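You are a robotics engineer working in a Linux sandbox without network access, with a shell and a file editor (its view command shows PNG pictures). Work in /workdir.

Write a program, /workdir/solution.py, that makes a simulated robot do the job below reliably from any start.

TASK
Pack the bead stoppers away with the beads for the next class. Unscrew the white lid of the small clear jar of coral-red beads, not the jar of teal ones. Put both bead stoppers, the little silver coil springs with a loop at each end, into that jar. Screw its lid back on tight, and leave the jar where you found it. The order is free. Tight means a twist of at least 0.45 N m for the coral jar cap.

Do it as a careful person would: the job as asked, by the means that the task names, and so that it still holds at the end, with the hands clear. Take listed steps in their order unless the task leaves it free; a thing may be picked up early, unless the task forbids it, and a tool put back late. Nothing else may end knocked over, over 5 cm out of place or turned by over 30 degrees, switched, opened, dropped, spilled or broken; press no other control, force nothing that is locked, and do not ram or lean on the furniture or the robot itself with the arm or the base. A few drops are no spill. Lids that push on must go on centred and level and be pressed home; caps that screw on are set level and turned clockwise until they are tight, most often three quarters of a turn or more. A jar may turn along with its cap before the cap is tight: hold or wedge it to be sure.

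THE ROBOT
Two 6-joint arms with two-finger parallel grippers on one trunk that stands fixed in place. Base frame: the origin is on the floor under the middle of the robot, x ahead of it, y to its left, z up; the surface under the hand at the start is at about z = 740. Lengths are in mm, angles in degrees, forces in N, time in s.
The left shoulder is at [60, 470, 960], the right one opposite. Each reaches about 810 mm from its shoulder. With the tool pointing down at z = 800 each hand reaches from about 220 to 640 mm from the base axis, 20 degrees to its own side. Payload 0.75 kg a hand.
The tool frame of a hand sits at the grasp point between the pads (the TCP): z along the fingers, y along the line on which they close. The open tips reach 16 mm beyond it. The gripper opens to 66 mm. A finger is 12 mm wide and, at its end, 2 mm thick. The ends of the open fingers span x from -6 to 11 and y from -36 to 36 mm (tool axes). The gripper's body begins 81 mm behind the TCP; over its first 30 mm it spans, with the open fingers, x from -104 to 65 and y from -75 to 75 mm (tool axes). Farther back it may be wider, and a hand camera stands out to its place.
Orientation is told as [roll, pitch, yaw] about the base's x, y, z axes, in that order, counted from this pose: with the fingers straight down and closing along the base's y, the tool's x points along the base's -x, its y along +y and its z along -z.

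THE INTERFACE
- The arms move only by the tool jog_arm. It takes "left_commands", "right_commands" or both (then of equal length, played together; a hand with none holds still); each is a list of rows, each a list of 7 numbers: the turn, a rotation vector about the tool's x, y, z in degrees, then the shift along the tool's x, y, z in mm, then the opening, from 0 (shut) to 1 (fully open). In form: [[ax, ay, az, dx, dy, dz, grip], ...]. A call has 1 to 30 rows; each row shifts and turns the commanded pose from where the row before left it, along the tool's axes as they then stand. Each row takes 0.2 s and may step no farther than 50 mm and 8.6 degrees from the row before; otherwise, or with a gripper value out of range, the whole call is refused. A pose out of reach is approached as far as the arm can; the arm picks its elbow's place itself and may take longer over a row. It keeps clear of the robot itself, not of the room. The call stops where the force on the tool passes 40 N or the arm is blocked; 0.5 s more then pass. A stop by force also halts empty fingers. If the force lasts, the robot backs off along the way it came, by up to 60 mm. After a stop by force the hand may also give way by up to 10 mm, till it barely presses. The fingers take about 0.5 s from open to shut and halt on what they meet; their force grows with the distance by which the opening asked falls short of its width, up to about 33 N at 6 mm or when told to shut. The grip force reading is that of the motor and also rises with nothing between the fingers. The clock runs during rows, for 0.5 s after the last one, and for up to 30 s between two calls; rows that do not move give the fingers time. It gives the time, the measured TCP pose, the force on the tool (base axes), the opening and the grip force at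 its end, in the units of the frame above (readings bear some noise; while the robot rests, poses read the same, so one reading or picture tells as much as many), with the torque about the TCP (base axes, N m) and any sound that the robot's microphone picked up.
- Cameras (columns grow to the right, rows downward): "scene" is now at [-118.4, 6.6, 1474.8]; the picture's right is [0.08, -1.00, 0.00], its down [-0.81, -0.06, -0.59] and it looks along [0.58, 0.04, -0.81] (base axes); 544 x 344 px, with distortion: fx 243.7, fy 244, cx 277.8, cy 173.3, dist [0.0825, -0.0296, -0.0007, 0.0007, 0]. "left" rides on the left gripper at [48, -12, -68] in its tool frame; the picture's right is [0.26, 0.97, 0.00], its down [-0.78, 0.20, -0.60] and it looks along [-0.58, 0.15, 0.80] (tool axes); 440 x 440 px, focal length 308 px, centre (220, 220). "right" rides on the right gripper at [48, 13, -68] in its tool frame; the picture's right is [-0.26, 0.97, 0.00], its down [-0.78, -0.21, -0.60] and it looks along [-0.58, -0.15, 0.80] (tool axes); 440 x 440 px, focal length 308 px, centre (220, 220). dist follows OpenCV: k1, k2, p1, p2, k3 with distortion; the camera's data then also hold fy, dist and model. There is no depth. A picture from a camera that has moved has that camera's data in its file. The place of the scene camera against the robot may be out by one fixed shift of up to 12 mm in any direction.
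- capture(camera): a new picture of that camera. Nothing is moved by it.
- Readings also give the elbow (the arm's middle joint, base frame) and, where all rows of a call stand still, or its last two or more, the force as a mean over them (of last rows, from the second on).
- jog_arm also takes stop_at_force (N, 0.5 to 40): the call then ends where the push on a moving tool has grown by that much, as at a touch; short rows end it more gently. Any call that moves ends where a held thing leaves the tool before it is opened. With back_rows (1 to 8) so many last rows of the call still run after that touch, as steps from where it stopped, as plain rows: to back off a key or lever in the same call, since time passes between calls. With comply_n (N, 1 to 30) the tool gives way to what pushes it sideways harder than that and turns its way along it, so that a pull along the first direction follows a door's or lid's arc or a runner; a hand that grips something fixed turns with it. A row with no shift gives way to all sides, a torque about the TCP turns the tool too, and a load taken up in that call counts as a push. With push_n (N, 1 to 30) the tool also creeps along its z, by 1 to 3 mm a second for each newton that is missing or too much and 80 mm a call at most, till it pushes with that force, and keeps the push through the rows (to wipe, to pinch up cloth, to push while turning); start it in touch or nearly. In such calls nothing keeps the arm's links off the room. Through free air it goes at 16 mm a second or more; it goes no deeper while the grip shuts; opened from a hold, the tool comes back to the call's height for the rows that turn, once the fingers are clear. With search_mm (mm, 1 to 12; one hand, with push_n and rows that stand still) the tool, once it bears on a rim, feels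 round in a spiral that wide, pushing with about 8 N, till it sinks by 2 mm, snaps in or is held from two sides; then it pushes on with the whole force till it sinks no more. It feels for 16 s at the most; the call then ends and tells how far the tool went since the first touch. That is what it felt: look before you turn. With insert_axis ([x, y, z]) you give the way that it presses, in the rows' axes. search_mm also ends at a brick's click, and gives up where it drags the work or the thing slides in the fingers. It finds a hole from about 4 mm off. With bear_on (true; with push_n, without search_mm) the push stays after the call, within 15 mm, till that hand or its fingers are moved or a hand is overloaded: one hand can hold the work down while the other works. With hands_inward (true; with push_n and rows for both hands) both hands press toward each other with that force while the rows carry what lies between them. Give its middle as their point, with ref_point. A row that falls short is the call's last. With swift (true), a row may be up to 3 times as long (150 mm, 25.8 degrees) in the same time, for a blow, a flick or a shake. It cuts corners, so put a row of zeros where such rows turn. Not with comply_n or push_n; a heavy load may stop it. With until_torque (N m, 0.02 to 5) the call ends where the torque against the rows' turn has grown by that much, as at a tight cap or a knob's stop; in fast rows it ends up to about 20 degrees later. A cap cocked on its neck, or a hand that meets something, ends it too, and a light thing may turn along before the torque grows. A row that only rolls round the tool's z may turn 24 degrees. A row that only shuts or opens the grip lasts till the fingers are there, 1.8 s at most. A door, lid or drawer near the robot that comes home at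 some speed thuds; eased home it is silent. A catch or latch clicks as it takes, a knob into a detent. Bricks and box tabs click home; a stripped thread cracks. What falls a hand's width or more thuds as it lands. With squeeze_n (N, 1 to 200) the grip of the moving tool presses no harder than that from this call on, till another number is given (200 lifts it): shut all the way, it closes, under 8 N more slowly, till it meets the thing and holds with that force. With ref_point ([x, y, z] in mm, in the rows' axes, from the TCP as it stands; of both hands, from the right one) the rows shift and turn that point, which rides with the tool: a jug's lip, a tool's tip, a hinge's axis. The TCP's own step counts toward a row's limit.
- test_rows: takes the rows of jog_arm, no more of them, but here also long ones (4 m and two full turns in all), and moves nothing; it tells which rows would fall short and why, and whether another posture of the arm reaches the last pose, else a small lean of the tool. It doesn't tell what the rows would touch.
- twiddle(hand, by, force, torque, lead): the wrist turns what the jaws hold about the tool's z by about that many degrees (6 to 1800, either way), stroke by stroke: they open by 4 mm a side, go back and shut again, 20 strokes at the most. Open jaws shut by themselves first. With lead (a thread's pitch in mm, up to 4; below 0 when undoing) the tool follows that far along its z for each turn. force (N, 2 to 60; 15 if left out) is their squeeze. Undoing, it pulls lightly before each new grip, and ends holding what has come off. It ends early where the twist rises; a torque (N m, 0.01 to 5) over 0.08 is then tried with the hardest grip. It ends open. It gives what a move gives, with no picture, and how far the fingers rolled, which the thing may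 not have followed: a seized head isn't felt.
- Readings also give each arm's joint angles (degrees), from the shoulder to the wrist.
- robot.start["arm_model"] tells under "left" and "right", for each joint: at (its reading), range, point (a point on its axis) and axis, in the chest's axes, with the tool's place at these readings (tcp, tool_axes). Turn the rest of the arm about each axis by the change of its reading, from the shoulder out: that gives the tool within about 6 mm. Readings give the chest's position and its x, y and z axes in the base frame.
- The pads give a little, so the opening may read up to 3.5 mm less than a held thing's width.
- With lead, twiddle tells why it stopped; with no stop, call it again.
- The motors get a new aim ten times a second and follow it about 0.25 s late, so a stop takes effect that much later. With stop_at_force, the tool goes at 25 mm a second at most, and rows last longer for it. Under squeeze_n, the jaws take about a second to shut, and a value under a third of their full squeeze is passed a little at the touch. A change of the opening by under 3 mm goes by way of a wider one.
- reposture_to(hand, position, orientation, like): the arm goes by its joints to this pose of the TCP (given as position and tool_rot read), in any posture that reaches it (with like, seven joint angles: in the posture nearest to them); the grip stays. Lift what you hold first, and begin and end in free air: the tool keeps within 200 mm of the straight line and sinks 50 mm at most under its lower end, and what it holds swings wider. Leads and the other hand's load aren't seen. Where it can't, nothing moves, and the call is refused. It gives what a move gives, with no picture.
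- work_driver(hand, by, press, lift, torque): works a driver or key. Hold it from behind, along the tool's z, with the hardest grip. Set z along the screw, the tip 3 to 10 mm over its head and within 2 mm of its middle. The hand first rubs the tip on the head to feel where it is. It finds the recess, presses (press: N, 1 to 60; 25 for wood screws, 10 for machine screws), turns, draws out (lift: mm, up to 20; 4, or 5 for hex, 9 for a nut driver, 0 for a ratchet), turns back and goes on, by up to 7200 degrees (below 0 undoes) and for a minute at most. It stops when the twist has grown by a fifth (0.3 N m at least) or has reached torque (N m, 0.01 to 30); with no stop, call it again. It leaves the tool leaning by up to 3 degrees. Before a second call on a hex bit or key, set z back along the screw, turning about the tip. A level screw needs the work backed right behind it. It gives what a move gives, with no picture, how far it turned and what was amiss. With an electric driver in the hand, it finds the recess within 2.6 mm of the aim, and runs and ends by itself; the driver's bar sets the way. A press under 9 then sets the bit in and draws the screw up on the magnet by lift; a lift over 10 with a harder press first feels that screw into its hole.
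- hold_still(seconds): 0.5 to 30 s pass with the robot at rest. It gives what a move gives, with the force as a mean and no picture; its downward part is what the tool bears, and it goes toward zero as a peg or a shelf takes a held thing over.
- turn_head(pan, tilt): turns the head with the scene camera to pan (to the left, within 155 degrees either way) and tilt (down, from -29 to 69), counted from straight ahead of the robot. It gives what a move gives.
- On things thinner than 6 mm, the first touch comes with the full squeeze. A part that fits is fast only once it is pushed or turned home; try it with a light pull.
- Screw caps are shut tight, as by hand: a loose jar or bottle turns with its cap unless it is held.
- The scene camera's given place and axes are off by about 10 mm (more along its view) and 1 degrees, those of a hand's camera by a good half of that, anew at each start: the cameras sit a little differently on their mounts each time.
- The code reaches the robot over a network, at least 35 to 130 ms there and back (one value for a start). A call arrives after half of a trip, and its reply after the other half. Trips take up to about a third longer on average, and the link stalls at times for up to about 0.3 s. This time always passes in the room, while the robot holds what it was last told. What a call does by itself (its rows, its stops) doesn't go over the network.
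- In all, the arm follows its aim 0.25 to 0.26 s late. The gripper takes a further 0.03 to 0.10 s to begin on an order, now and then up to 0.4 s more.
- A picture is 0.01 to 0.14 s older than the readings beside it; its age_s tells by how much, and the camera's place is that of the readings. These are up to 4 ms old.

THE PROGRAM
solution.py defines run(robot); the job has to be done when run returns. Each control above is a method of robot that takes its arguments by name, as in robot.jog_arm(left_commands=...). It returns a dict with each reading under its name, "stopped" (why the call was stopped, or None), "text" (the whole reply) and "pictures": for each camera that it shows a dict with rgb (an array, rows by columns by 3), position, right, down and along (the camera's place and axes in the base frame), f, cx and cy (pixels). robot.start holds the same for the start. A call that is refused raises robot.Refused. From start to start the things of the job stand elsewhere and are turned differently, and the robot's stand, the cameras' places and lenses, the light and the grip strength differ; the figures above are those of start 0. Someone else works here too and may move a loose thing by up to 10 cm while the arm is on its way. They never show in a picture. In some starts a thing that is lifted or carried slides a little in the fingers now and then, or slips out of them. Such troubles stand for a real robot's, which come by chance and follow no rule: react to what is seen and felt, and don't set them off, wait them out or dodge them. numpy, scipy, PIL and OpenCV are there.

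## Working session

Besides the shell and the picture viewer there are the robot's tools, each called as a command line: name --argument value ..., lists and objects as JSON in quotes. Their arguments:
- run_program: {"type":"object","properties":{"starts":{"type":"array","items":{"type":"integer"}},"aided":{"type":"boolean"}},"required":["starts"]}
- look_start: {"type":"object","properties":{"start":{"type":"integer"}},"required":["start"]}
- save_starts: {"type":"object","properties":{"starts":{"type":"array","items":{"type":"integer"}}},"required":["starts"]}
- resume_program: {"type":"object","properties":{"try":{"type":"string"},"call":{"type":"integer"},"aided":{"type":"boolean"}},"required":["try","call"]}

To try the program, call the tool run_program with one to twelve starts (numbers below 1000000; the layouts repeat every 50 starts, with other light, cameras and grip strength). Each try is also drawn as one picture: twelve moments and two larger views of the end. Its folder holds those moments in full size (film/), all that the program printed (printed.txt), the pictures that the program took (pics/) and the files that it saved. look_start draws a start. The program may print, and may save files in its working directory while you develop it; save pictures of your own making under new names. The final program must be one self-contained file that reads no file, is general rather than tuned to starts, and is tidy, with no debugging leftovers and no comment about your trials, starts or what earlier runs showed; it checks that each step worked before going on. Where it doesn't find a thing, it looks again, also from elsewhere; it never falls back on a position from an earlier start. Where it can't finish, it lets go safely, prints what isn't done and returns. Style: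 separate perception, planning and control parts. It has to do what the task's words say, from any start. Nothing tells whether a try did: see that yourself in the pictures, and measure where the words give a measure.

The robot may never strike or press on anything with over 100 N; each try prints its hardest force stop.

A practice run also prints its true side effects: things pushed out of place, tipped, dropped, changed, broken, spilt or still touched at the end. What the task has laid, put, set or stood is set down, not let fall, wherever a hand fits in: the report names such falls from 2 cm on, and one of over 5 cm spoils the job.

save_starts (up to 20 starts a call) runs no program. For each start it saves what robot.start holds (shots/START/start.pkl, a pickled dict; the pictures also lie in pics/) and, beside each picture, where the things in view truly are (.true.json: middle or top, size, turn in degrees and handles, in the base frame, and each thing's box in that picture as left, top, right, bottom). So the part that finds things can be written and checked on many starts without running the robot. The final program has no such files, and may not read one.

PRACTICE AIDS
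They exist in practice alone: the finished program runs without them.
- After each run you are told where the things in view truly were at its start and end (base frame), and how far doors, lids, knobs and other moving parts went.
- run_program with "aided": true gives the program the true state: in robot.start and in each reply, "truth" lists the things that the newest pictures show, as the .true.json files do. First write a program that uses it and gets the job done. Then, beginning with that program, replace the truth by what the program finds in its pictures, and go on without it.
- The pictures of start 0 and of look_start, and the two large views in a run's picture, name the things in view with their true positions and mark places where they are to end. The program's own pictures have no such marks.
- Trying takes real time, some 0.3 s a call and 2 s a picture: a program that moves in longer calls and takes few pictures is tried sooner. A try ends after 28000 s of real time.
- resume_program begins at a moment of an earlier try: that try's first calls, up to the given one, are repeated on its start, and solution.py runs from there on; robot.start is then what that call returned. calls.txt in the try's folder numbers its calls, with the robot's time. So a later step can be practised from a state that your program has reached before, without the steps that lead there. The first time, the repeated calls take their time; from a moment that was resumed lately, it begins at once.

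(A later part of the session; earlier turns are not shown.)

View /workdir/pics/scenes0.png

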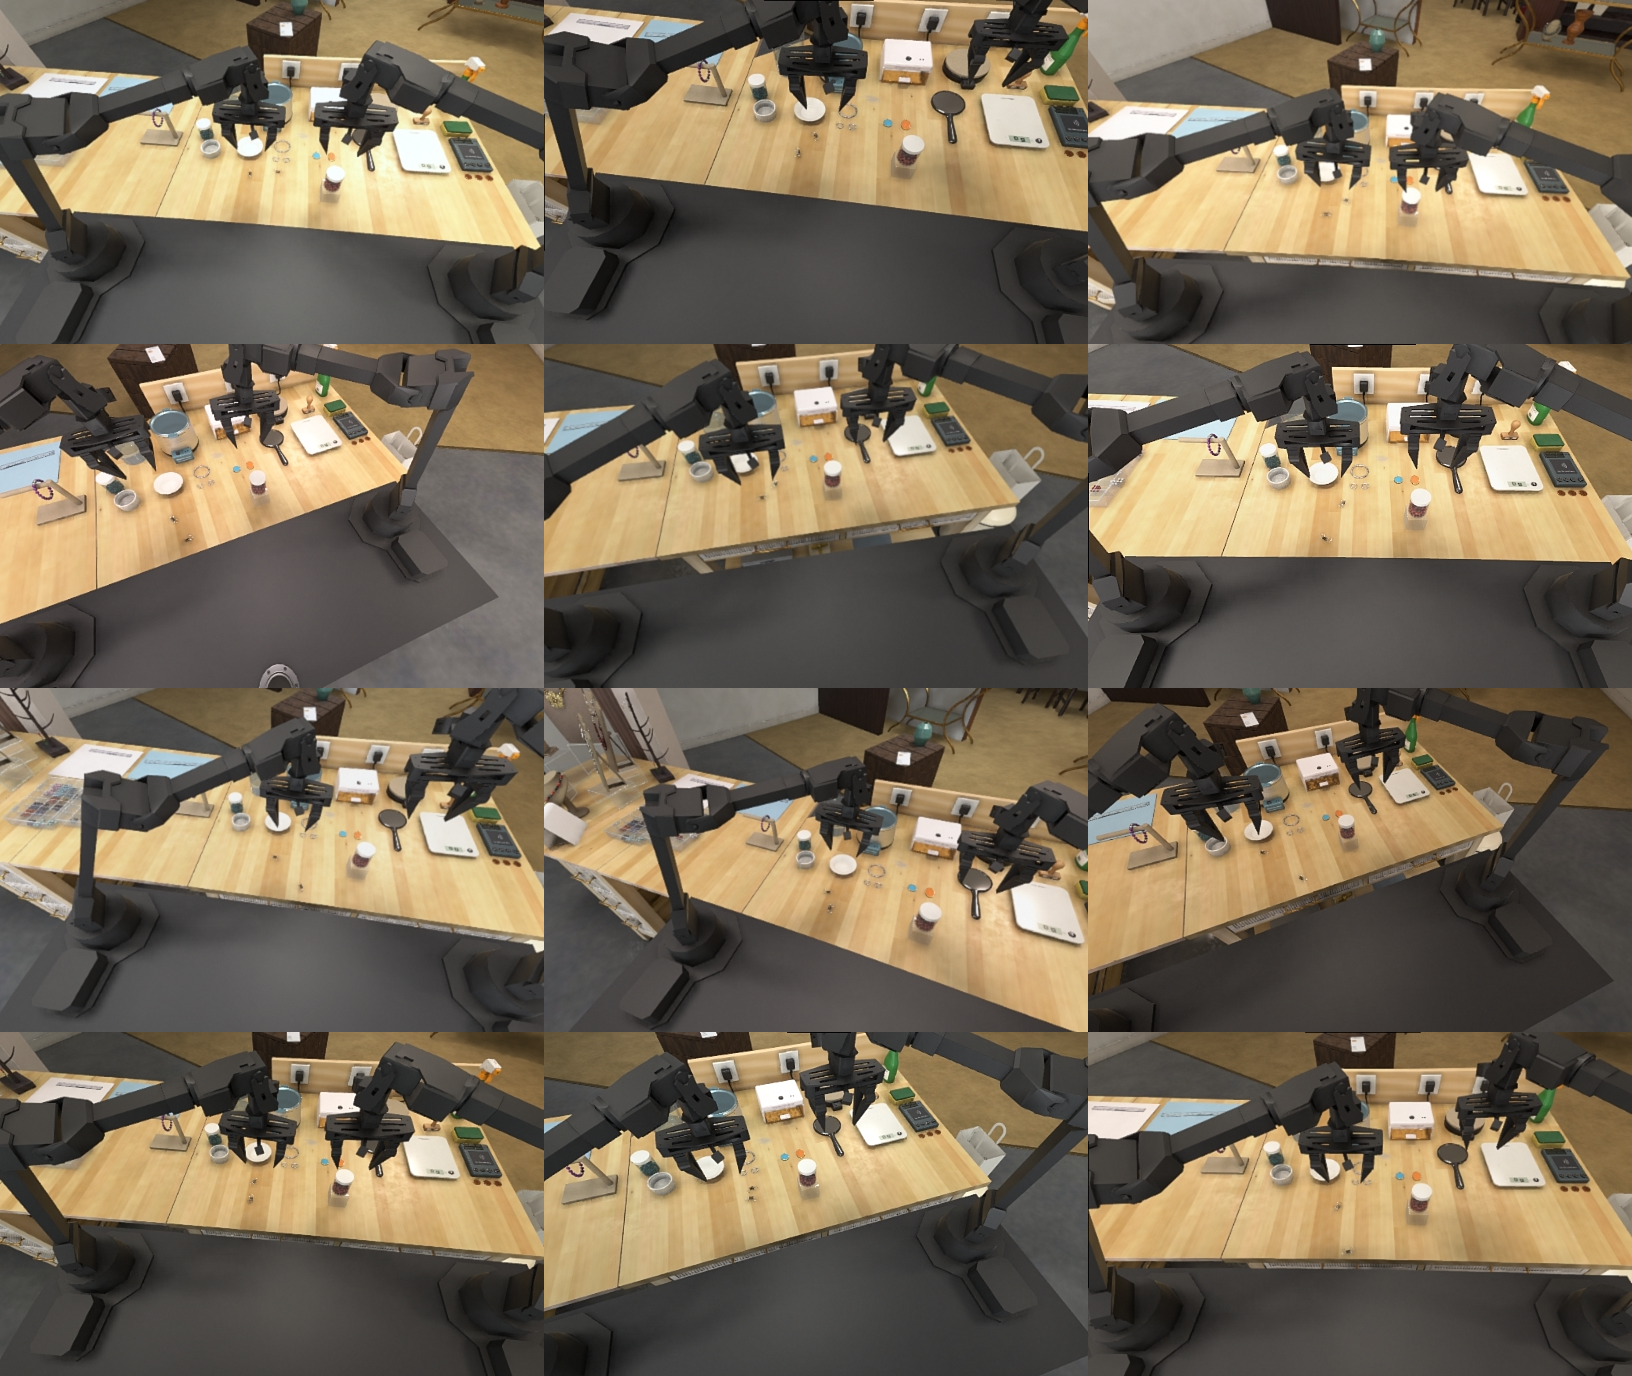

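View /workdir/pics/hands0.png

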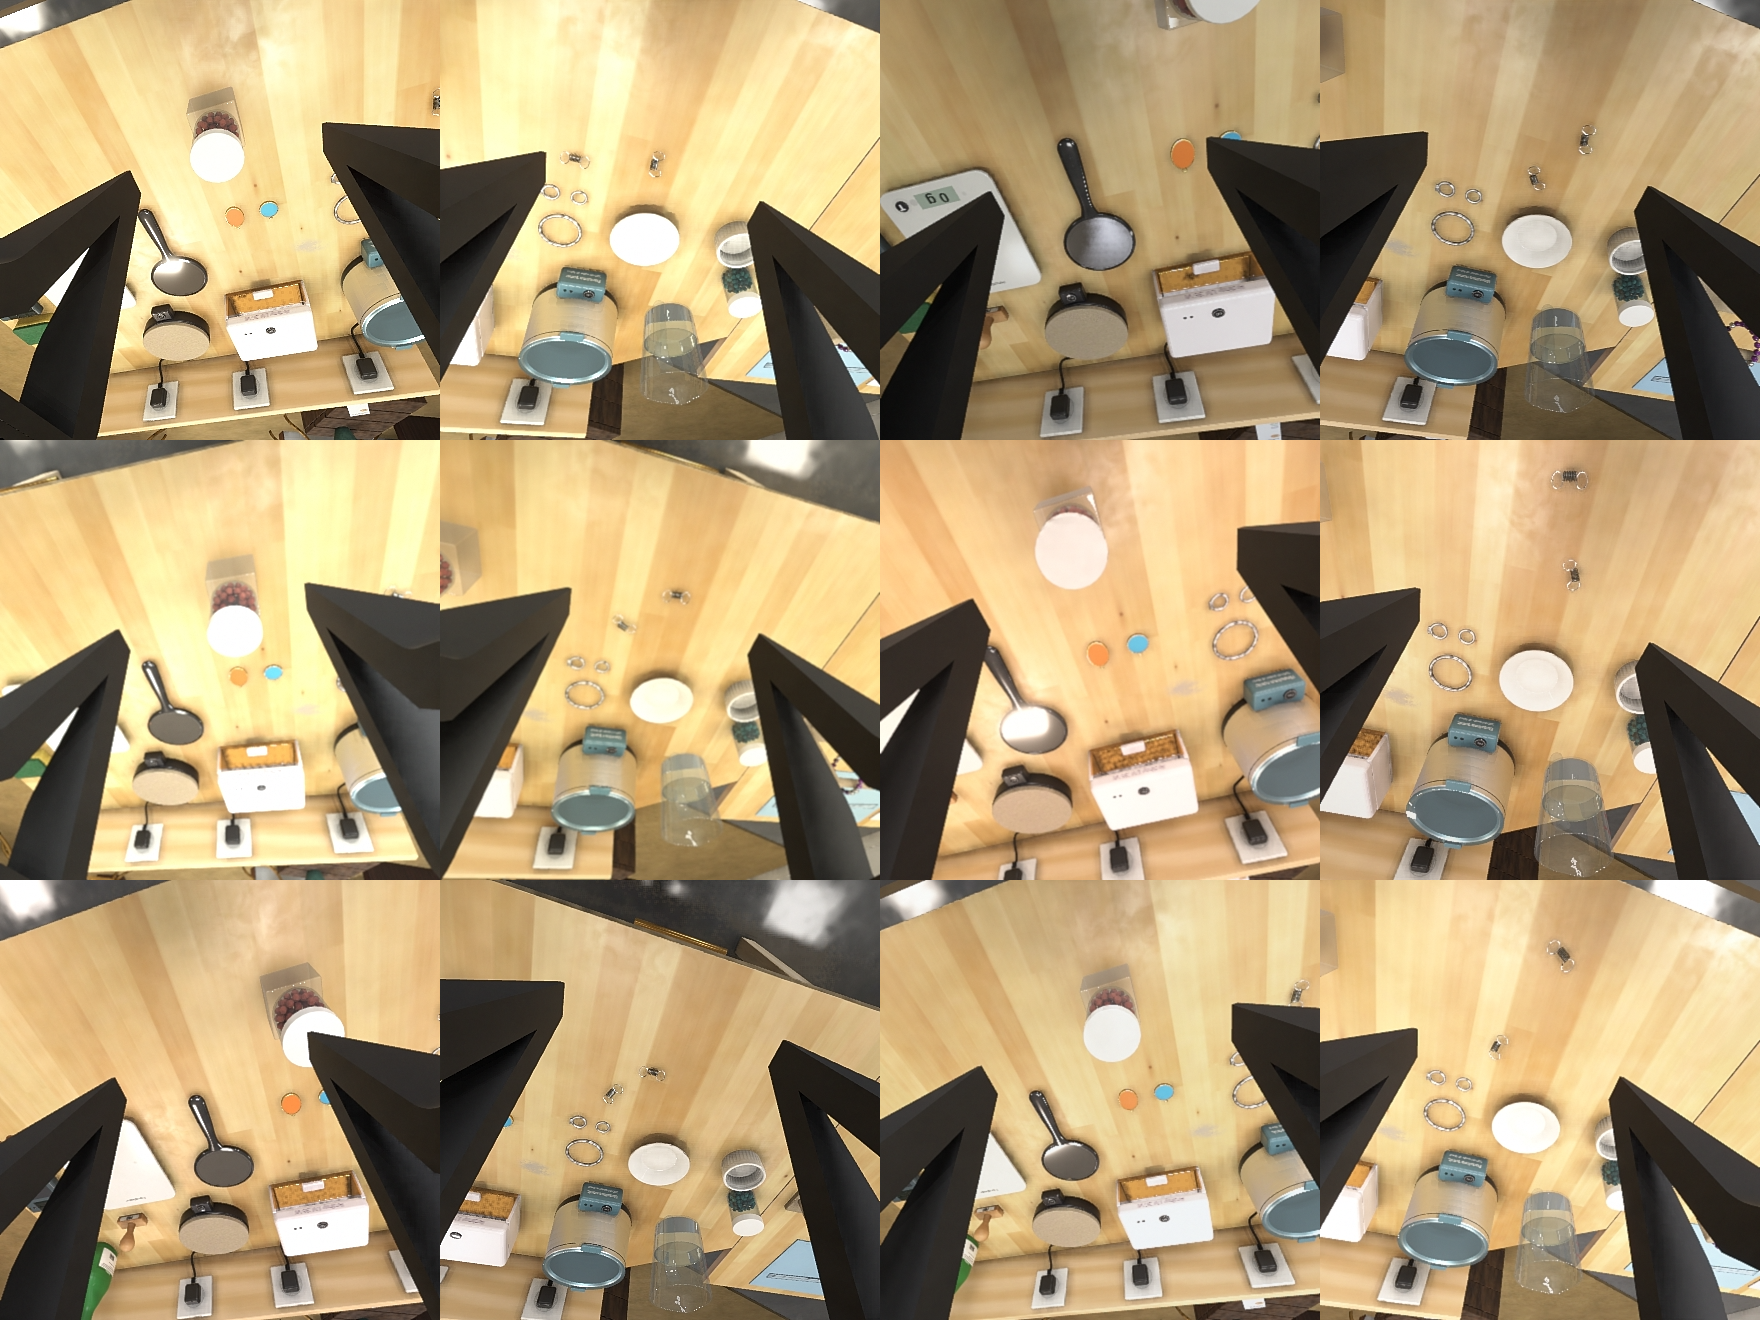

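```bash
mkdir -p /workdir/dev; cd /workdir; cat > solution.py <<'E'
import numpy as np, pickle
from scipy.spatial.transform import Rotation as Rot
R0=np.diag([-1.,1,-1])
def rpy(r): return Rot.from_euler('xyz',r,degrees=True).as_matrix()@R0
class Arm:
    def __init__(s,robot,side):
        s.r=robot; s.side=side
        s.p=np.array(robot.start[side+'_position']); s.R=rpy(robot.start[side+'_tool_rot']); s.g=1.0
    def rows(s,p,R,g=None,step=30,astep=7):
        g=s.g if g is None else g
        rv=Rot.from_matrix(s.R.T@R).as_rotvec(degrees=True)
        n=max(1,int(np.ceil(max(np.linalg.norm(p-s.p)/step,np.linalg.norm(rv)/astep))))
        out=[];Rc=s.R
        for i in range(n):
            out.append([*(rv/n),*(Rc.T@(p-s.p)/n),g]); Rc=Rc@Rot.from_rotvec(rv/n,degrees=True).as_matrix()
        return [[float(v) for v in r] for r in out]
    def go(s,p,R,g=None,**k):
        p=np.array(p,float)
        rows=s.rows(p,R,g)
        s.p=p;s.R=R;s.g=rows[-1][6]
        r=s.r.jog_arm(**{s.side+'_commands':rows},**k)
        q=np.array(r[s.side+'_position']);Q=rpy(r[s.side+'_tool_rot'])
        print(s.side,'cmd',p,'err',(q-p).round(1),Rot.from_matrix(Q@R.T).as_rotvec(degrees=True).round(1),'F',r[s.side+'_ft_force'],r[s.side+'_ft_torque'],'q',r[s.side+'_joint angles'],r['stopped'],list(r['pictures']),r['time'],r[s.side+'_opening'])
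        return r
def run(robot):
    L=Arm(robot,'left');Rr=Arm(robot,'right')
    log=[]
    def cap(c):
        r=robot.capture(camera=c); log.append(r); return r
    print([k for k in dir(robot) if not k.startswith('_')])
    r=L.go(L.p,L.R); print(r['text']); print(r.keys())
    L.go(L.p,L.R);L.go(L.p,L.R)
    r=cap('left');print(r['text']); print(r.keys())
    L.go([400,144,850],R0);cap('left')
    L.go([400,144,850],R0)
    L.go([418,144,790],R0);cap('left')
    L.go([418,144,790],R0,.5);cap('left')
    L.go([418,144,790],R0,.15);cap('left')
    L.go([418,144,790],R0,0);cap('left')
    L.go([420,144,790],R0,1)
    L.go([422,144,790],R0,1)
    L.go([424,144,790],R0,1)
    L.go([424,146,790],R0,1)
    L.go([424,148,790],R0,1)
    L.go([424,148,792],R0,1)
    L.go([424,148,794],R0,1)
    L.go([424,148,796],R0,1)
    L.go([439,37,790],R0,1);cap('left')
    L.go([350,200,950],R0,1)
    Rr.go([330,-150,990],R0);cap('right')
    Rr.go([350,-150,930],R0);cap('right');cap('scene')
    a=np.degrees(np.arctan2(-620,290))
    Rs=rpy([0,-90,a]); d=Rs[:,2]
    L.go(np.array([350,-150,900])-d*180,Rs);cap('left')
    L.go(np.array([350,-150,840])-d*130,Rs);cap('left');cap('scene')
    L.go(np.array([350,-150,835])-d*70,Rs);cap('left');cap('scene')
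    print(robot.test_rows(left_commands=L.rows(np.array([350,-150,835.]),Rs)))
    pickle.dump(log,open('log.pkl','wb'))
E
```

```text
(no output)
```

run_program --starts '[0]' --aided true

```text
start 0: the program ran to its end; ended at 30 s after 40 calls; force stops 0; side effects: none; picture: runs/004_start0/film.png
truly, at the start (base frame, mm): coral bead jar middle [350.0, -150.0, 836.0], turned -90.0 degrees; spring bead stopper middle [418.0, 144.0, 745.0], turned 5.0 degrees; spring bead stopper middle [439.0, 37.0, 745.0], turned -92.0 degrees; coral jar cap middle [350.0, -150.0, 869.0], turned -90.0 degrees; acrylic block middle [350.0, -150.0, 770.0], turned -90.0 degrees; silver band ring middle [500.0, 50.0, 742.0], turned -90.0 degrees; silver signet ring middle [500.0, 10.0, 744.0], turned -90.0 degrees; repair dish middle [540.0, 160.0, 752.0], turned -90.0 degrees; silver bangle middle [570.0, 30.0, 743.0], turned -90.0 degrees; round resin pendant middle [530.0, -110.0, 742.0], turned -90.0 degrees; oval resin pendant middle [530.0, -170.0, 742.0], turned -90.0 degrees; bead dish middle [515.0, 310.0, 757.0], turned -90.0 degrees
truly, at the end (base frame, mm): coral bead jar middle [350.0, -150.0, 836.0], turned -90.0 degrees; spring bead stopper middle [439.0, 37.0, 745.0], turned -92.0 degrees; coral jar cap middle [350.0, -150.0, 869.0], turned -90.0 degrees; acrylic block middle [350.0, -150.0, 770.0], turned -90.0 degrees; silver signet ring middle [500.0, 10.0, 744.0], turned -90.0 degrees; oval resin pendant middle [530.0, -170.0, 742.0], turned -90.0 degrees; round resin pendant middle [530.0, -110.0, 742.0], turned -90.0 degrees; silver bangle middle [570.0, 30.0, 743.0], turned -90.0 degrees; repair dish middle [540.0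, 160.0, 752.0], turned -90.0 degrees; bead dish middle [515.0, 310.0, 757.0], turned -90.0 degrees; hand mirror middle [585.0, -315.0, 746.0], turned 0.0 degrees; lamp timer key middle [760.0, -160.0, 826.0], slid to -0.0 (shut 0.0, open 2.0); teal jar cap middle [600.0, 350.0, 809.0], turned -90.0 degrees; cleaner lid middle [759.0, 80.0, 857.0], turned to -0.0 degrees (shut 0.0, open 100.0); ultrasonic cleaner middle [749.0, 80.0, 796.0], turned -90.0 degrees; teal bead jar middle [600.0, 350.0, 776.0], turned -90.0 degrees
truly, parts that move: cleaner start key slides from 0 (shut) to 2 (open) mm: -0 at the start, -0 to -0 on the way, -0 at the end; cleaner lid turns from 0 (shut) to 100 (open) degrees: -0 at the start, -0 to -0 on the way, -0 at the end; lamp timer key slides from 0 (shut) to 2 (open) mm: -0 at the start, -0 to -0 on the way, -0 at the end
y row is in reach': '', 'truth': [{'name': 'coral bead jar', 'centre': [350.0, -150.0, 836.0], 'size': [56.0, 56.0, 72.0], 'yaw': -90.0, 'tilt': 0, 'foot_top_z': [800.0, 872.0]}, {'name': 'spring bead stopper', 'centre': [439.0, 37.0, 745.0], 'size': [36.0, 16.0, 10.0], 'yaw': -92.0, 'tilt': 0, 'foot_top_z': [740.0, 750.0]}, {'name': 'coral jar cap', 'centre': [350.0, -150.0, 869.0], 'size': [57.0, 57.0, 11.0], 'yaw': -90.0, 'tilt': 0, 'foot_top_z': [864.0, 875.0]}, {'name': 'acrylic block', 'centre': [350.0, -150.0, 770.0], 'size': [60.0, 60.0, 60.0], 'yaw': -90.0, 'tilt': 0, 'foot_top_z': [740.0, 800.0]}, {'name': 'silver signet ring', 'centre': [500.0, 10.0, 744.0], 'size': [29.0, 28.0, 9.0], 'yaw': -90.0, 'tilt': 0, 'foot_top_z': [739.0, 748.0]}, {'name': 'oval resin pendant', 'centre': [530.0, -170.0, 742.0], 'size': [32.0, 43.0, 5.0], 'yaw': -90.0, 'tilt': 0, 'foot_top_z': [740.0, 745.0]}, {'name': 'round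 resin pendant', 'centre': [530.0, -110.0, 742.0], 'size': [32.0, 32.0, 5.0], 'yaw': -90.0, 'tilt': 0, 'foot_top_z': [740.0, 745.0]}, {'name': 'silver bangle', 'centre': [570.0, 30.0, 743.0], 'size': [71.0, 69.0, 8.0], 'yaw': -90.0, 'tilt': 0, 'foot_top_z': [739.0, 747.0]}, {'name': 'repair dish', 'centre': [540.0, 160.0, 752.0], 'size': [110.0, 110.0, 24.0], 'yaw': -90.0, 'tilt': 0, 'foot_top_z': [740.0, 764.0]}, {'name': 'bead dish', 'centre': [515.0, 310.0, 757.0], 'size': [75.0, 73.0, 35.0], 'yaw': -90.0, 'tilt': 0, 'foot_top_z': [740.0, 775.0]}, {'name': 'hand mirror', 'centre': [585.0, -315.0, 746.0], 'size': [235.0, 115.0, 12.0], 'yaw': 0.0, 'tilt': 0, 'foot_top_z': [740.0, 752.0], 'handles': [[514.0, -315.0, 746.0]]}, {'name': 'lamp timer key', 'centre': [760.0, -160.0, 826.0], 'handles': [[760.0, -160.0, 828.0]], 'moves': 'slides', 'axis': [0.0, 0.0, -1.0], 'now': -0.0, 'shut_open': [0.0, 2.0]}, {'name': 'teal jar cap', 'centre': [600.0, 350.0, 809.0], 'size': [57.0, 57.0, 11.0], 'yaw': -90.0, 'tilt': 0, 'foot_top_z': [804.0, 815.0]}, {'name': 'cleaner lid', 'centre': [759.0, 80.0, 857.0], 'handles': [[671.0, 80.0, 857.0]], 'moves': 'turns', 'axis': [0.0, 1.0, 0.0], 'pivot': [845.0, 80.0, 856.0], 'now': -0.0, 'shut_open': [0.0, 100.0]}, {'name': 'ultrasonic cleaner', 'centre': [749.0, 80.0, 796.0], 'size': [158.0, 202.0, 112.0], 'yaw': -90.0, 'tilt': 0, 'foot_top_z': [740.0, 852.0]}, {'name': 'teal bead jar', 'centre': [600.0, 350.0, 776.0], 'size': [56.0, 56.0, 72.0], 'yaw': -90.0, 'tilt': 0, 'foot_top_z': [740.0, 812.0]}], 'pictures': {}}
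```

```bash
cd /workdir/runs/004_start0; ls . pics film; cut -c1-420 printed.txt; head -20 calls.txt | cut -c1-200
```

```text
.:
calls.txt
film
film.png
log.pkl
pics
printed.txt
solution.py

film:
00_0s.png
01_5s.png
02_5s.png
03_10s.png
04_16s.png
05_21s.png
06_21s.png
07_24s.png
08_29s.png
09_30s.png
10_30s.png
11_30s.png

pics:
000_left.json
000_left.png
000_right.json
000_right.png
000_scene.json
000_scene.png
004_left.json
004_left.png
007_left.json
007_left.png
010_left.json
010_left.png
012_left.json
012_left.png
014_left.json
014_left.png
017_left.json
017_left.png
028_left.json
028_left.png
032_right.json
032_right.png
034_right.json
034_right.png
035_scene.json
035_scene.png
037_left.json
037_left.png
039_left.json
039_left.png
040_scene.json
040_scene.png
042_left.json
042_left.png
043_scene.json
043_scene.png
['Refused', 'start']
left cmd [ 276.7   87.2 1058.8] err [-0.1  0.1  0.1] [0. 0. 0.] F [-5.2, 9.8, -5.4] [-0.36, -0.2, -0.01] q [60.5, 16.8, 0.0, 67.7, 0.0, 96.2, 60.4] None [] 0.8 65.8
time: 0.8
left_position: [276.6, 87.3, 1058.9]
left_tool_rot: [0.6, 0.4, 0.0]
left_ft_force: [-5.2, 9.8, -5.4]
left_mean force: [-4.14, 7.21, -5.09]
left_ft_torque: [-0.36, -0.2, -0.01]
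left_opening: 65.8
left_grip_force: 0.1
left_joint angles: [60.5, 16.8, 0.0, 67.7, 0.0, 96.2, 60.4]
left_elbow: [129.4, 346.7, 1229.4]
right_position: [260.7, -126.7, 1086.5]
right_tool_rot: [-0.5, 0.3, 0.1]
right_ft_force: [0.5, 1.9, 1.9]
right_mean force: [0.22, 2.0, 1.49]
right_ft_torque: [-0.06, -0.05, -0.05]
right_opening: 65.9
right_grip_force: 0.0
right_joint angles: [59.7, 8.3, 0.0, 74.4, 0.0, 97.9, 59.6]
right_elbow: [112.9, -379.5, 1248.4]
left joints allow a turn about the tool's z of: [230.0, -110.0]
chest position: [0.0, 0.1, 960.0]
chest axes: [[1.0, 0.0, 0.0], [0.0, 1.0, 0.0], [0.0, 0.0, 1.0]]
head pan, tilt: [4.3, 54.1]
dict_keys(['stopped', 'text', 'time', 'left_position', 'left_tool_rot', 'left_ft_force', 'left_mean force', 'left_ft_torque', 'left_opening', 'left_grip_force', 'left_joint angles', 'left_elbow', 'right_position', 'right_tool_rot', 'right_ft_force', 'right_mean force', 'right_ft_torque', 'right_opening', 'right_grip_force', 'right_joint angles', 'right_elbow', "left joints allow a turn about the tool's z of", 'chest 
left cmd [ 276.7   87.2 1058.8] err [-0.1  0.1  0.2] [0. 0. 0.] F [-4.5, 8.9, -4.8] [-0.28, -0.2, 0.02] q [60.5, 16.8, 0.0, 67.7, 0.0, 96.3, 60.4] None [] 1.6 65.8
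left cmd [ 276.7   87.2 1058.8] err [0.  0.1 0.3] [0. 0. 0.] F [-4.8, 7.8, -6.0] [-0.32, -0.16, 0.01] q [60.5, 16.8, 0.0, 67.7, 0.0, 96.3, 60.4] None [] 2.4 65.8
taken
dict_keys(['stopped', 'text', 'taken', 'truth', 'pictures'])
left cmd [400. 144. 850.] err [ 0.9 -2.4  7.4] [-0.4 -0.1 -0.2] F [-5.8, 4.8, 4.2] [0.26, 0.29, 0.06] q [43.8, 30.3, 0.0, 85.8, 0.3, 63.6, 43.5] None [] 5.0 65.8
left cmd [400. 144. 850.] err [ 1.1 -2.2  6.2] [-0.3  0.  -0.2] F [-6.7, 6.6, 4.5] [0.25, 0.27, 0.05] q [43.8, 30.4, 0.0, 85.8, 0.3, 63.6, 43.5] None [] 5.9 65.8
left cmd [418. 144. 790.] err [-1.9 -1.5  6.2] [-0.1  0.2 -0.2] F [-12.1, 10.2, 3.9] [0.25, 0.33, 0.03] q [42.5, 38.2, 0.0, 84.7, 0.3, 57.2, 42.1] None [] 7.1 65.8
left cmd [418. 144. 790.] err [ 0.1 -2.2  5.4] [-0.4  0.2 -0.2] F [-13.1, 10.7, 2.7] [-0.03, -0.08, -0.04] q [42.3, 38.5, 0.0, 84.3, 0.6, 57.1, 41.7] None [] 8.2 33.0
left cmd [418. 144. 790.] err [ 1.7 -3.5  5.5] [-0.8 -0.2 -0.2] F [-7.8, 5.8, 2.0] [-0.34, -0.29, 0.04] q [42.3, 38.5, 0.0, 84.3, 0.6, 56.6, 41.7] None [] 9.3 10.0
left cmd [418. 144. 790.] err [ 1.6 -3.4  5.4] [-0.8 -0.2 -0.2] F [-1.8, 1.4, 2.7] [0.06, 0.01, 0.02] q [42.3, 38.5, 0.0, 84.3, 0.6, 56.6, 41.7] None [] 10.2 0.0
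left cmd [420. 144. 790.] err [ 0.4 -2.5  5.2] [-0.8 -0.2 -0.2] F [-11.9, 10.3, 3.4] [-0.21, -0.18, 0.07] q [42.2, 38.5, 0.0, 84.3, 0.6, 56.6, 41.6] None [] 11.6 66.0
left cmd [422. 144. 790.] err [-0.9 -2.3  4.8] [-0.7 -0.1 -0.2] F [-14.3, 12.6, 2.2] [-0.23, -0.3, 0.11] q [42.1, 38.7, 0.0, 84.1, 0.6, 56.7, 41.5] None [] 12.5 66.0
left cmd [424. 144. 790.] err [-0.7 -2.9  4.5] [-0.7 -0.1 -0.2] F [-12.4, 10.6, 2.5] [-0.28, -0.34, 0.05] q [42.0, 39.0, 0.0, 83.5, 0.6, 56.9, 41.4] None [] 13.3 66.0
left cmd [424. 146. 790.] err [ 0.5 -3.8  4.6] [-0.7 -0.1 -0.2] F [-1.0, -0.9, 3.5] [-0.03, 0.02, 0.03] q [41.8, 39.0, 0.0, 83.5, 0.6, 56.9, 41.2] None [] 14.1 66.0
left cmd [424. 148. 790.] err [ 0.7 -4.9  4.3] [-0.7 -0.1 -0.2] F [4.0, -3.6, 2.5] [0.13, 0.16, 0.07] q [41.7, 39.0, 0.0, 83.5, 0.6, 56.9, 41.1] None [] 14.9 66.0
left cmd [424. 148. 792.] err [ 0.1 -3.8  1.1] [-0.5  0.1 -0.2] F [5.5, -5.2, 1.9] [0.18, 0.23, 0.0] q [41.6, 39.0, 0.0, 83.8, 0.6, 56.9, 41.1] None [] 15.7 66.0
left cmd [424. 148. 794.] err [ 0.  -3.6 -1. ] [-0.5  0.1 -0.2] F [4.9, -6.0, -0.3] [-0.06, -0.08, 0.04] q [41.6, 39.0, 0.0, 83.8, 0.6, 56.9, 41.1] None [] 16.5 66.0
left cmd [424. 148. 796.] err [-0.6 -2.8 -2.9] [-0.4  0.2 -0.2] F [6.9, -6.0, -2.7] [-0.28, -0.28, 0.04] q [41.6, 39.0, 0.0, 83.8, 0.6, 57.1, 41.1] None [] 17.3 66.0
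left cmd [439.  37. 790.] err [-0.6 -0.1  3. ] [-0.6  0.  -0.2] F [-16.7, 19.8, 1.7] [-0.27, -0.12, 0.01] q [48.7, 57.2, 0.0, 48.2, 0.4, 74.2, 48.3] None [] 18.7 66.0
left cmd [350. 200. 950.] err [ 1.6 -3.  -8.3] [ 0.2  0.7 -0.1] F [11.5, -11.4, -1.8] [-0.25, -0.35, 0.01] q [42.9, 11.7, 0.0, 97.9, 0.4, 71.1, 42.7] None [] 21.2 66.0
right cmd [ 330. -150.  990.] err [-1.3  1.   8.5] [ 0.6 -0.5  0. ] F [1.1, 1.9, 6.6] [-0.28, 0.24, -0.05] q [50.0, 11.7, 0.0, 86.7, 0.1, 80.9, 50.0] None [] 22.8 65.9
right cmd [ 350. -150.  930.] err [-0.3  0.8  7.4] [ 0.6 -0.5  0. ] F [1.7, 1.9, 6.1] [-0.33, 0.19, -0.01] q [47.9, 16.9, 0.0, 91.0, 0.1, 71.3, 47.8] None [] 24.1 65.9
left cmd [273.7366804   13.04571777 900.        ] err [25.2 55.5 25.5] [15.4 24.1 16.2] F [2.6, -2.1, 8.3] [0.31, 0.29, -0.09] q [64.2, 8.6, 0.0, 133.0, -154.2, 27.6, 175.0] None [] 27.6 66.0
left cmd [294.92093584 -32.24475939 840.        ] err [ 0.8 97.9 65.5] [16.4 24.4 16.9] F [-3.4, 10.1, 6.2] [0.32, 0.28, -0.07] q [65.2, 12.0, 0.0, 132.8, -153.2, 29.8, 175.1] None [] 28.5 66.0
left cmd [320.34204238 -86.59333198 835.        ] err [  4.5 110.8  43.1] [16.6 23.4 17. ] F [-7.0, 10.2, 5.0] [-0.15, -0.28, 0.11] q [64.0, 22.8, 0.0, 122.2, -155.0, 30.1, 175.3] None [] 29.9 66.0
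{'stopped': None, 'text': 'every row is in reach', 'every row is in reach': '', 'truth': [{'name': 'coral bead jar', 'centre': [350.0, -150.0, 836.0], 'size': [56.0, 56.0, 72.0], 'yaw': -90.0, 'tilt': 0, 'foot_top_z': [800.0, 872.0]}, {'name': 'spring bead stopper', 'centre': [439.0, 37.0, 745.0], 'size': [36.0, 16.0, 10.0], 'yaw': -92.0, 'tilt': 0, 'foot_top_z': [740.0, 750.0]}, {'name': 'coral jar cap', 'centre': [
1 0.8 s jog_arm
2 1.6 s jog_arm
3 2.4 s jog_arm
4 2.6 s capture
5 5.0 s jog_arm
6 5.1 s capture
7 5.9 s jog_arm
8 7.1 s jog_arm
9 7.2 s capture
10 8.2 s jog_arm
11 8.3 s capture
12 9.3 s jog_arm
13 9.4 s capture
14 10.2 s jog_arm
15 10.3 s capture
16 11.6 s jog_arm
17 12.5 s jog_arm
18 13.3 s jog_arm
19 14.1 s jog_arm
20 14.9 s jog_arm
```

View /workdir/runs/004_start0/film.png

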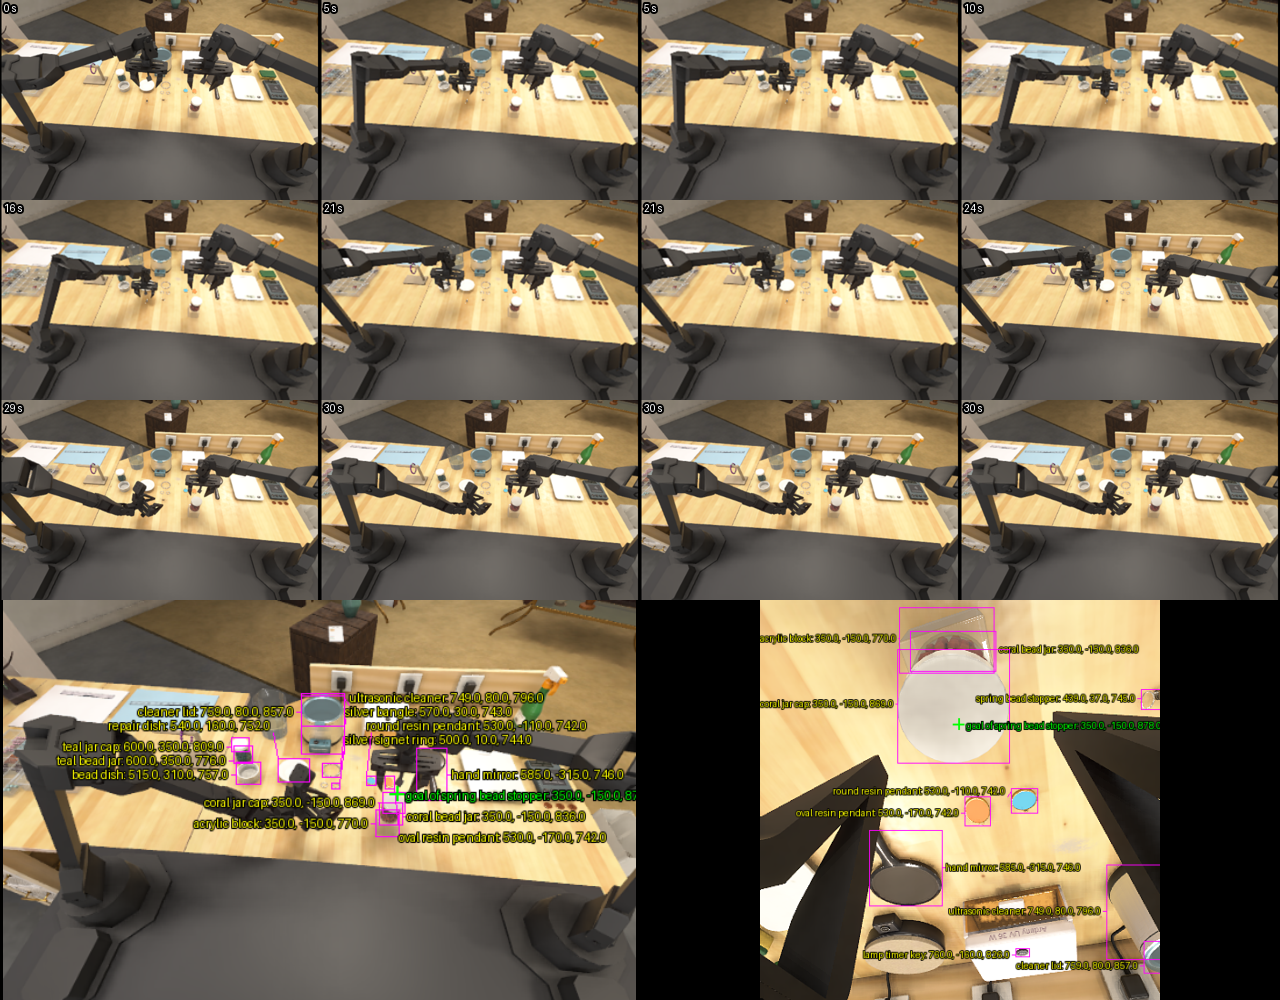

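```bash
cd /workdir; cat > dev/mont.py <<'E'
import sys
from PIL import Image,ImageDraw
def mont(files,out,cols=4,scale=1.0,crop=None):
    ims=[Image.open(f).convert('RGB') for f in files]
    if crop: ims=[i.crop(crop) for i in ims]
    ims=[i.resize((int(i.width*scale),int(i.height*scale)),Image.LANCZOS) for i in ims]
    w=max(i.width for i in ims);h=max(i.height for i in ims)
    W=Image.new('RGB',(w*min(cols,len(ims)),h*((len(ims)+cols-1)//cols)))
    for k,(i,f) in enumerate(zip(ims,files)):
        d=ImageDraw.Draw(i);d.rectangle((0,0,110,11),fill=(0,0,0));d.text((1,0),f.split('/')[-1][:-4],fill=(255,255,0))
        W.paste(i,(w*(k%cols),h*(k//cols)))
    W.save(out)
if __name__=='__main__':
    a=sys.argv
    mont(a[3:],'/workdir/pics/m.png',int(a[1]),float(a[2]))
E
cd runs/004_start0/pics; python3 /workdir/dev/mont.py 3 1.2 007_left.png 010_left.png 012_left.png 014_left.png 017_left.png 028_left.png 032_right.png 034_right.png 042_left.png
```

```text
(no output)
```

View /workdir/pics/m.png

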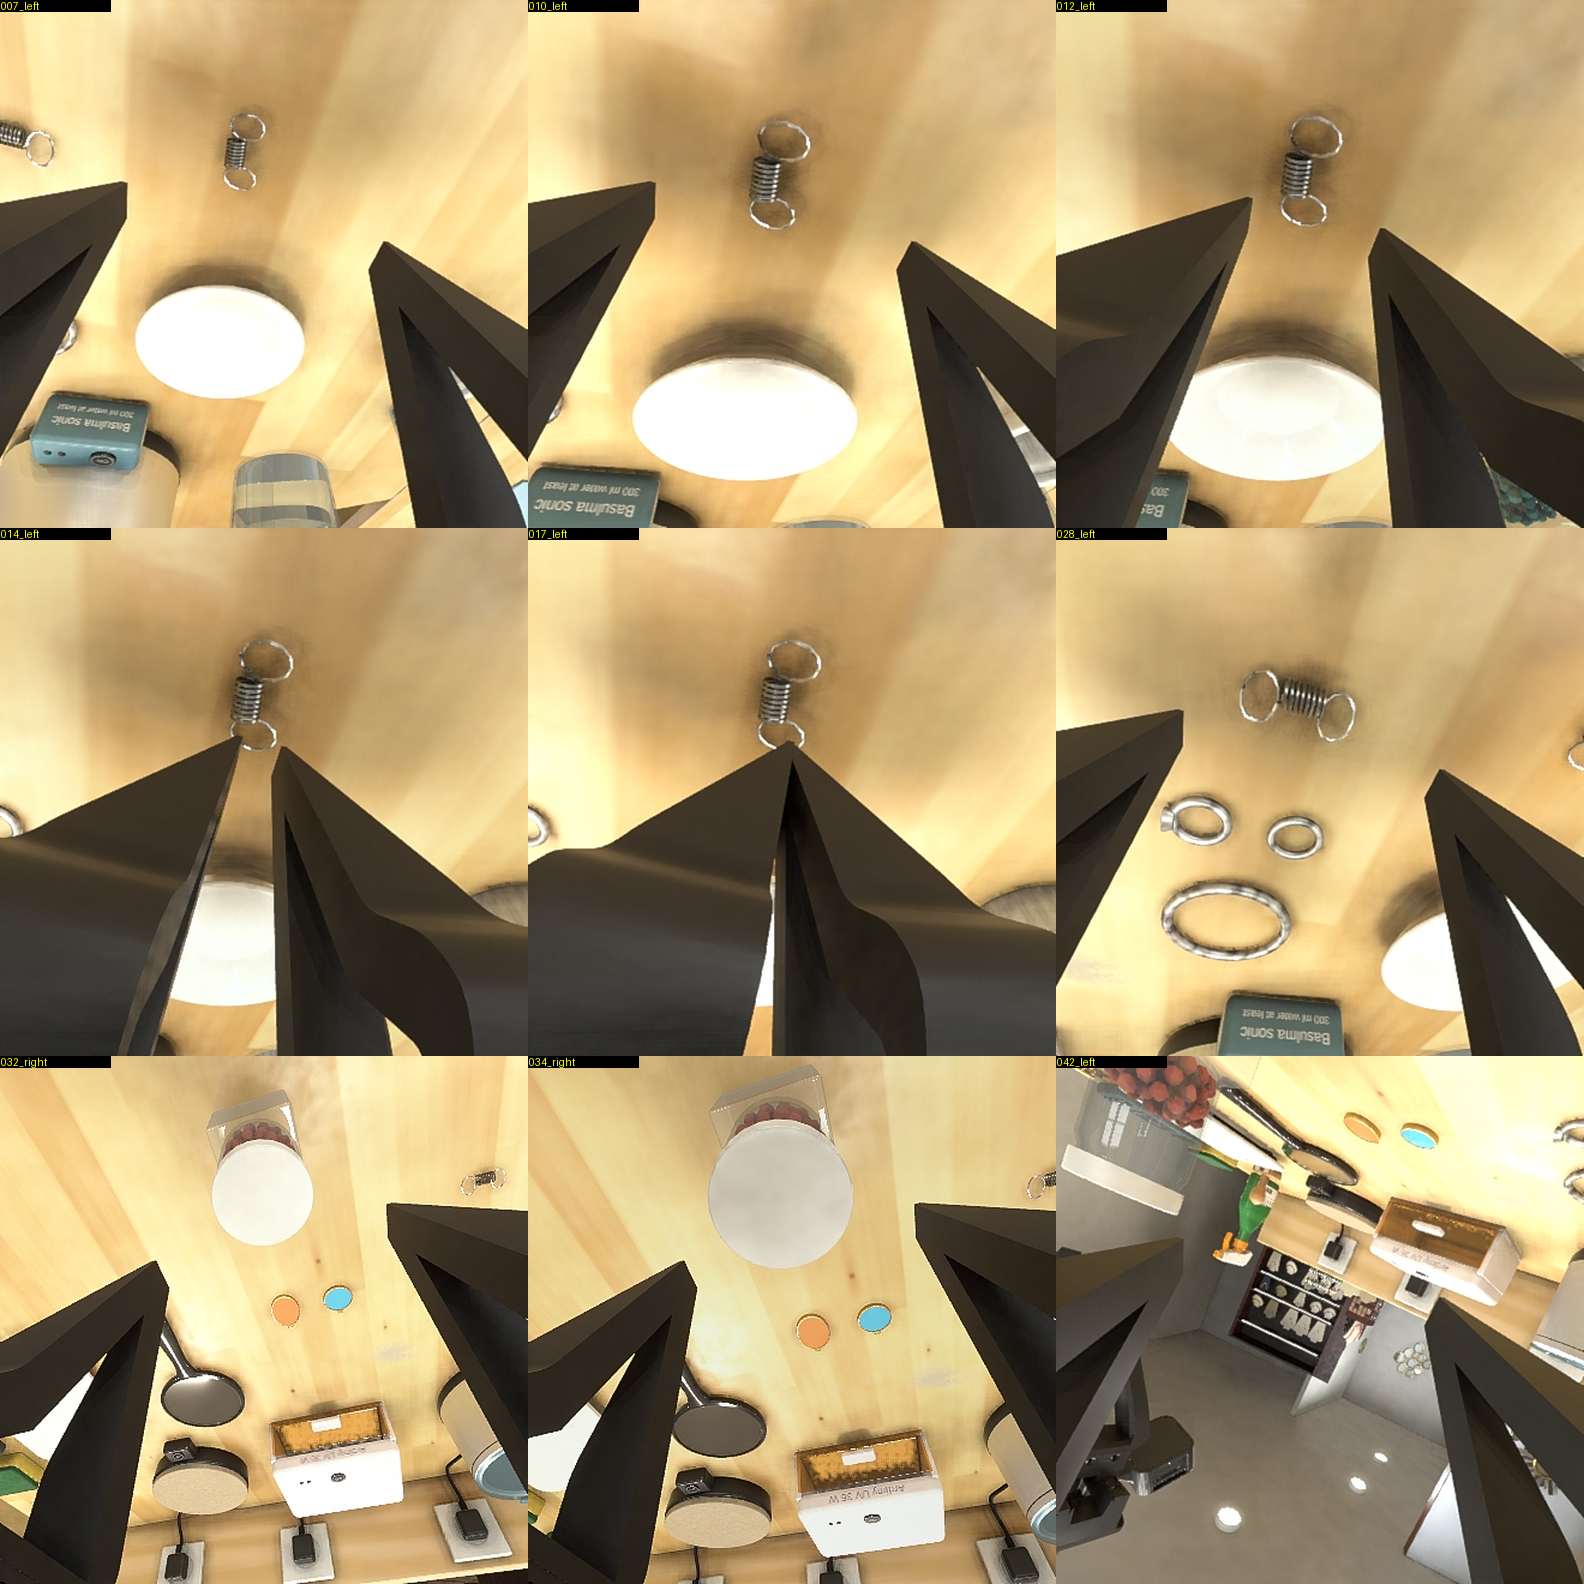

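```bash
cd /workdir; python3 -c "
from PIL import Image
import numpy as np
W=Image.new('RGB',(1440,480))
def g(f,b): 
    a=np.array(Image.open(f).convert('RGB').crop(b)).astype(float)/255
    return Image.fromarray((a**0.5*255).astype('uint8')).resize((480,480),Image.BICUBIC)
W.paste(g('runs/004_start0/pics/010_left.png',(50,135,130,215)),(0,0))
W.paste(g('runs/004_start0/pics/010_left.png',(285,185,365,265)),(480,0))
W.paste(g('runs/004_start0/pics/014_left.png',(175,155,255,235)),(960,0))
W.save('pics/m.png')
"; python3 - <<'E'
import pickle,numpy as np
from scipy.spatial.transform import Rotation as Rot
R0=np.diag([-1.,1,-1])
for s in range(0,8):
    st=pickle.load(open(f'/workdir/shots/{s}/start.pkl','rb'))
    for side in ('left','right'):
        R=Rot.from_euler('xyz',st[side+'_tool_rot'],degrees=True).as_matrix()@R0
        c=st['pictures'][side]
        print(s,side,(R.T@(c['position']-st[side+'_position'])).round(1),(R.T@c['right']).round(3),(R.T@c['along']).round(3),c['f'],c['cx'],c['cy'],c.get('dist'),c['rgb'].shape)
E
```

```text
0 left [ 48.2 -12.  -68.2] [0.254 0.967 0.   ] [-0.578  0.152  0.802] 307.6 220.0 220.0 None (440, 440, 3)
0 right [ 47.4  12.2 -67.1] [-0.257  0.966  0.001] [-0.576 -0.154  0.803] 307.6 220.0 220.0 None (440, 440, 3)
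1 left [ 48.2 -13.  -68.3] [ 0.258  0.966 -0.   ] [-0.577  0.154  0.802] 307.6 220.0 220.0 None (440, 440, 3)
1 right [ 47.3  12.4 -66.8] [-0.255  0.967 -0.002] [-0.577 -0.151  0.803] 307.6 220.0 220.0 None (440, 440, 3)
2 left [ 46.9 -11.5 -68. ] [0.254 0.967 0.001] [-0.578  0.151  0.802] 307.6 220.0 220.0 None (440, 440, 3)
2 right [ 47.3  12.3 -65. ] [-0.258  0.966  0.001] [-0.577 -0.155  0.802] 307.6 220.0 220.0 None (440, 440, 3)
3 left [ 46.9 -12.3 -68.2] [ 0.254  0.967 -0.   ] [-0.576  0.152  0.803] 307.6 220.0 220.0 None (440, 440, 3)
3 right [ 47.8  13.1 -67.1] [-0.258  0.966 -0.001] [-0.576 -0.153  0.803] 307.6 220.0 220.0 None (440, 440, 3)
4 left [ 49.9 -13.1 -67. ] [ 0.256  0.967 -0.002] [-0.577  0.155  0.802] 307.6 220.0 220.0 None (440, 440, 3)
4 right [ 47.4  12.1 -66.6] [-0.256  0.967 -0.002] [-0.576 -0.151  0.803] 307.6 220.0 220.0 None (440, 440, 3)
5 left [ 46.7 -11.7 -68.2] [0.255 0.967 0.002] [-0.577  0.151  0.803] 307.6 220.0 220.0 None (440, 440, 3)
5 right [ 47.8  12.8 -66.6] [-0.257  0.967  0.001] [-0.576 -0.154  0.803] 307.6 220.0 220.0 None (440, 440, 3)
6 left [ 47.  -12.1 -68.3] [0.258 0.966 0.001] [-0.577  0.153  0.803] 307.6 220.0 220.0 None (440, 440, 3)
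6 right [ 48.2  13.2 -66.4] [-0.254  0.967  0.001] [-0.577 -0.152  0.802] 307.6 220.0 220.0 None (440, 440, 3)
7 left [ 43.2 -10.4 -61.4] [ 0.257  0.966 -0.001] [-0.577  0.155  0.802] 307.6 220.0 220.0 None (440, 440, 3)
7 right [ 48.3  12.5 -66.6] [-0.255  0.967 -0.003] [-0.577 -0.15   0.803] 307.6 220.0 220.0 None (440, 440, 3)
```

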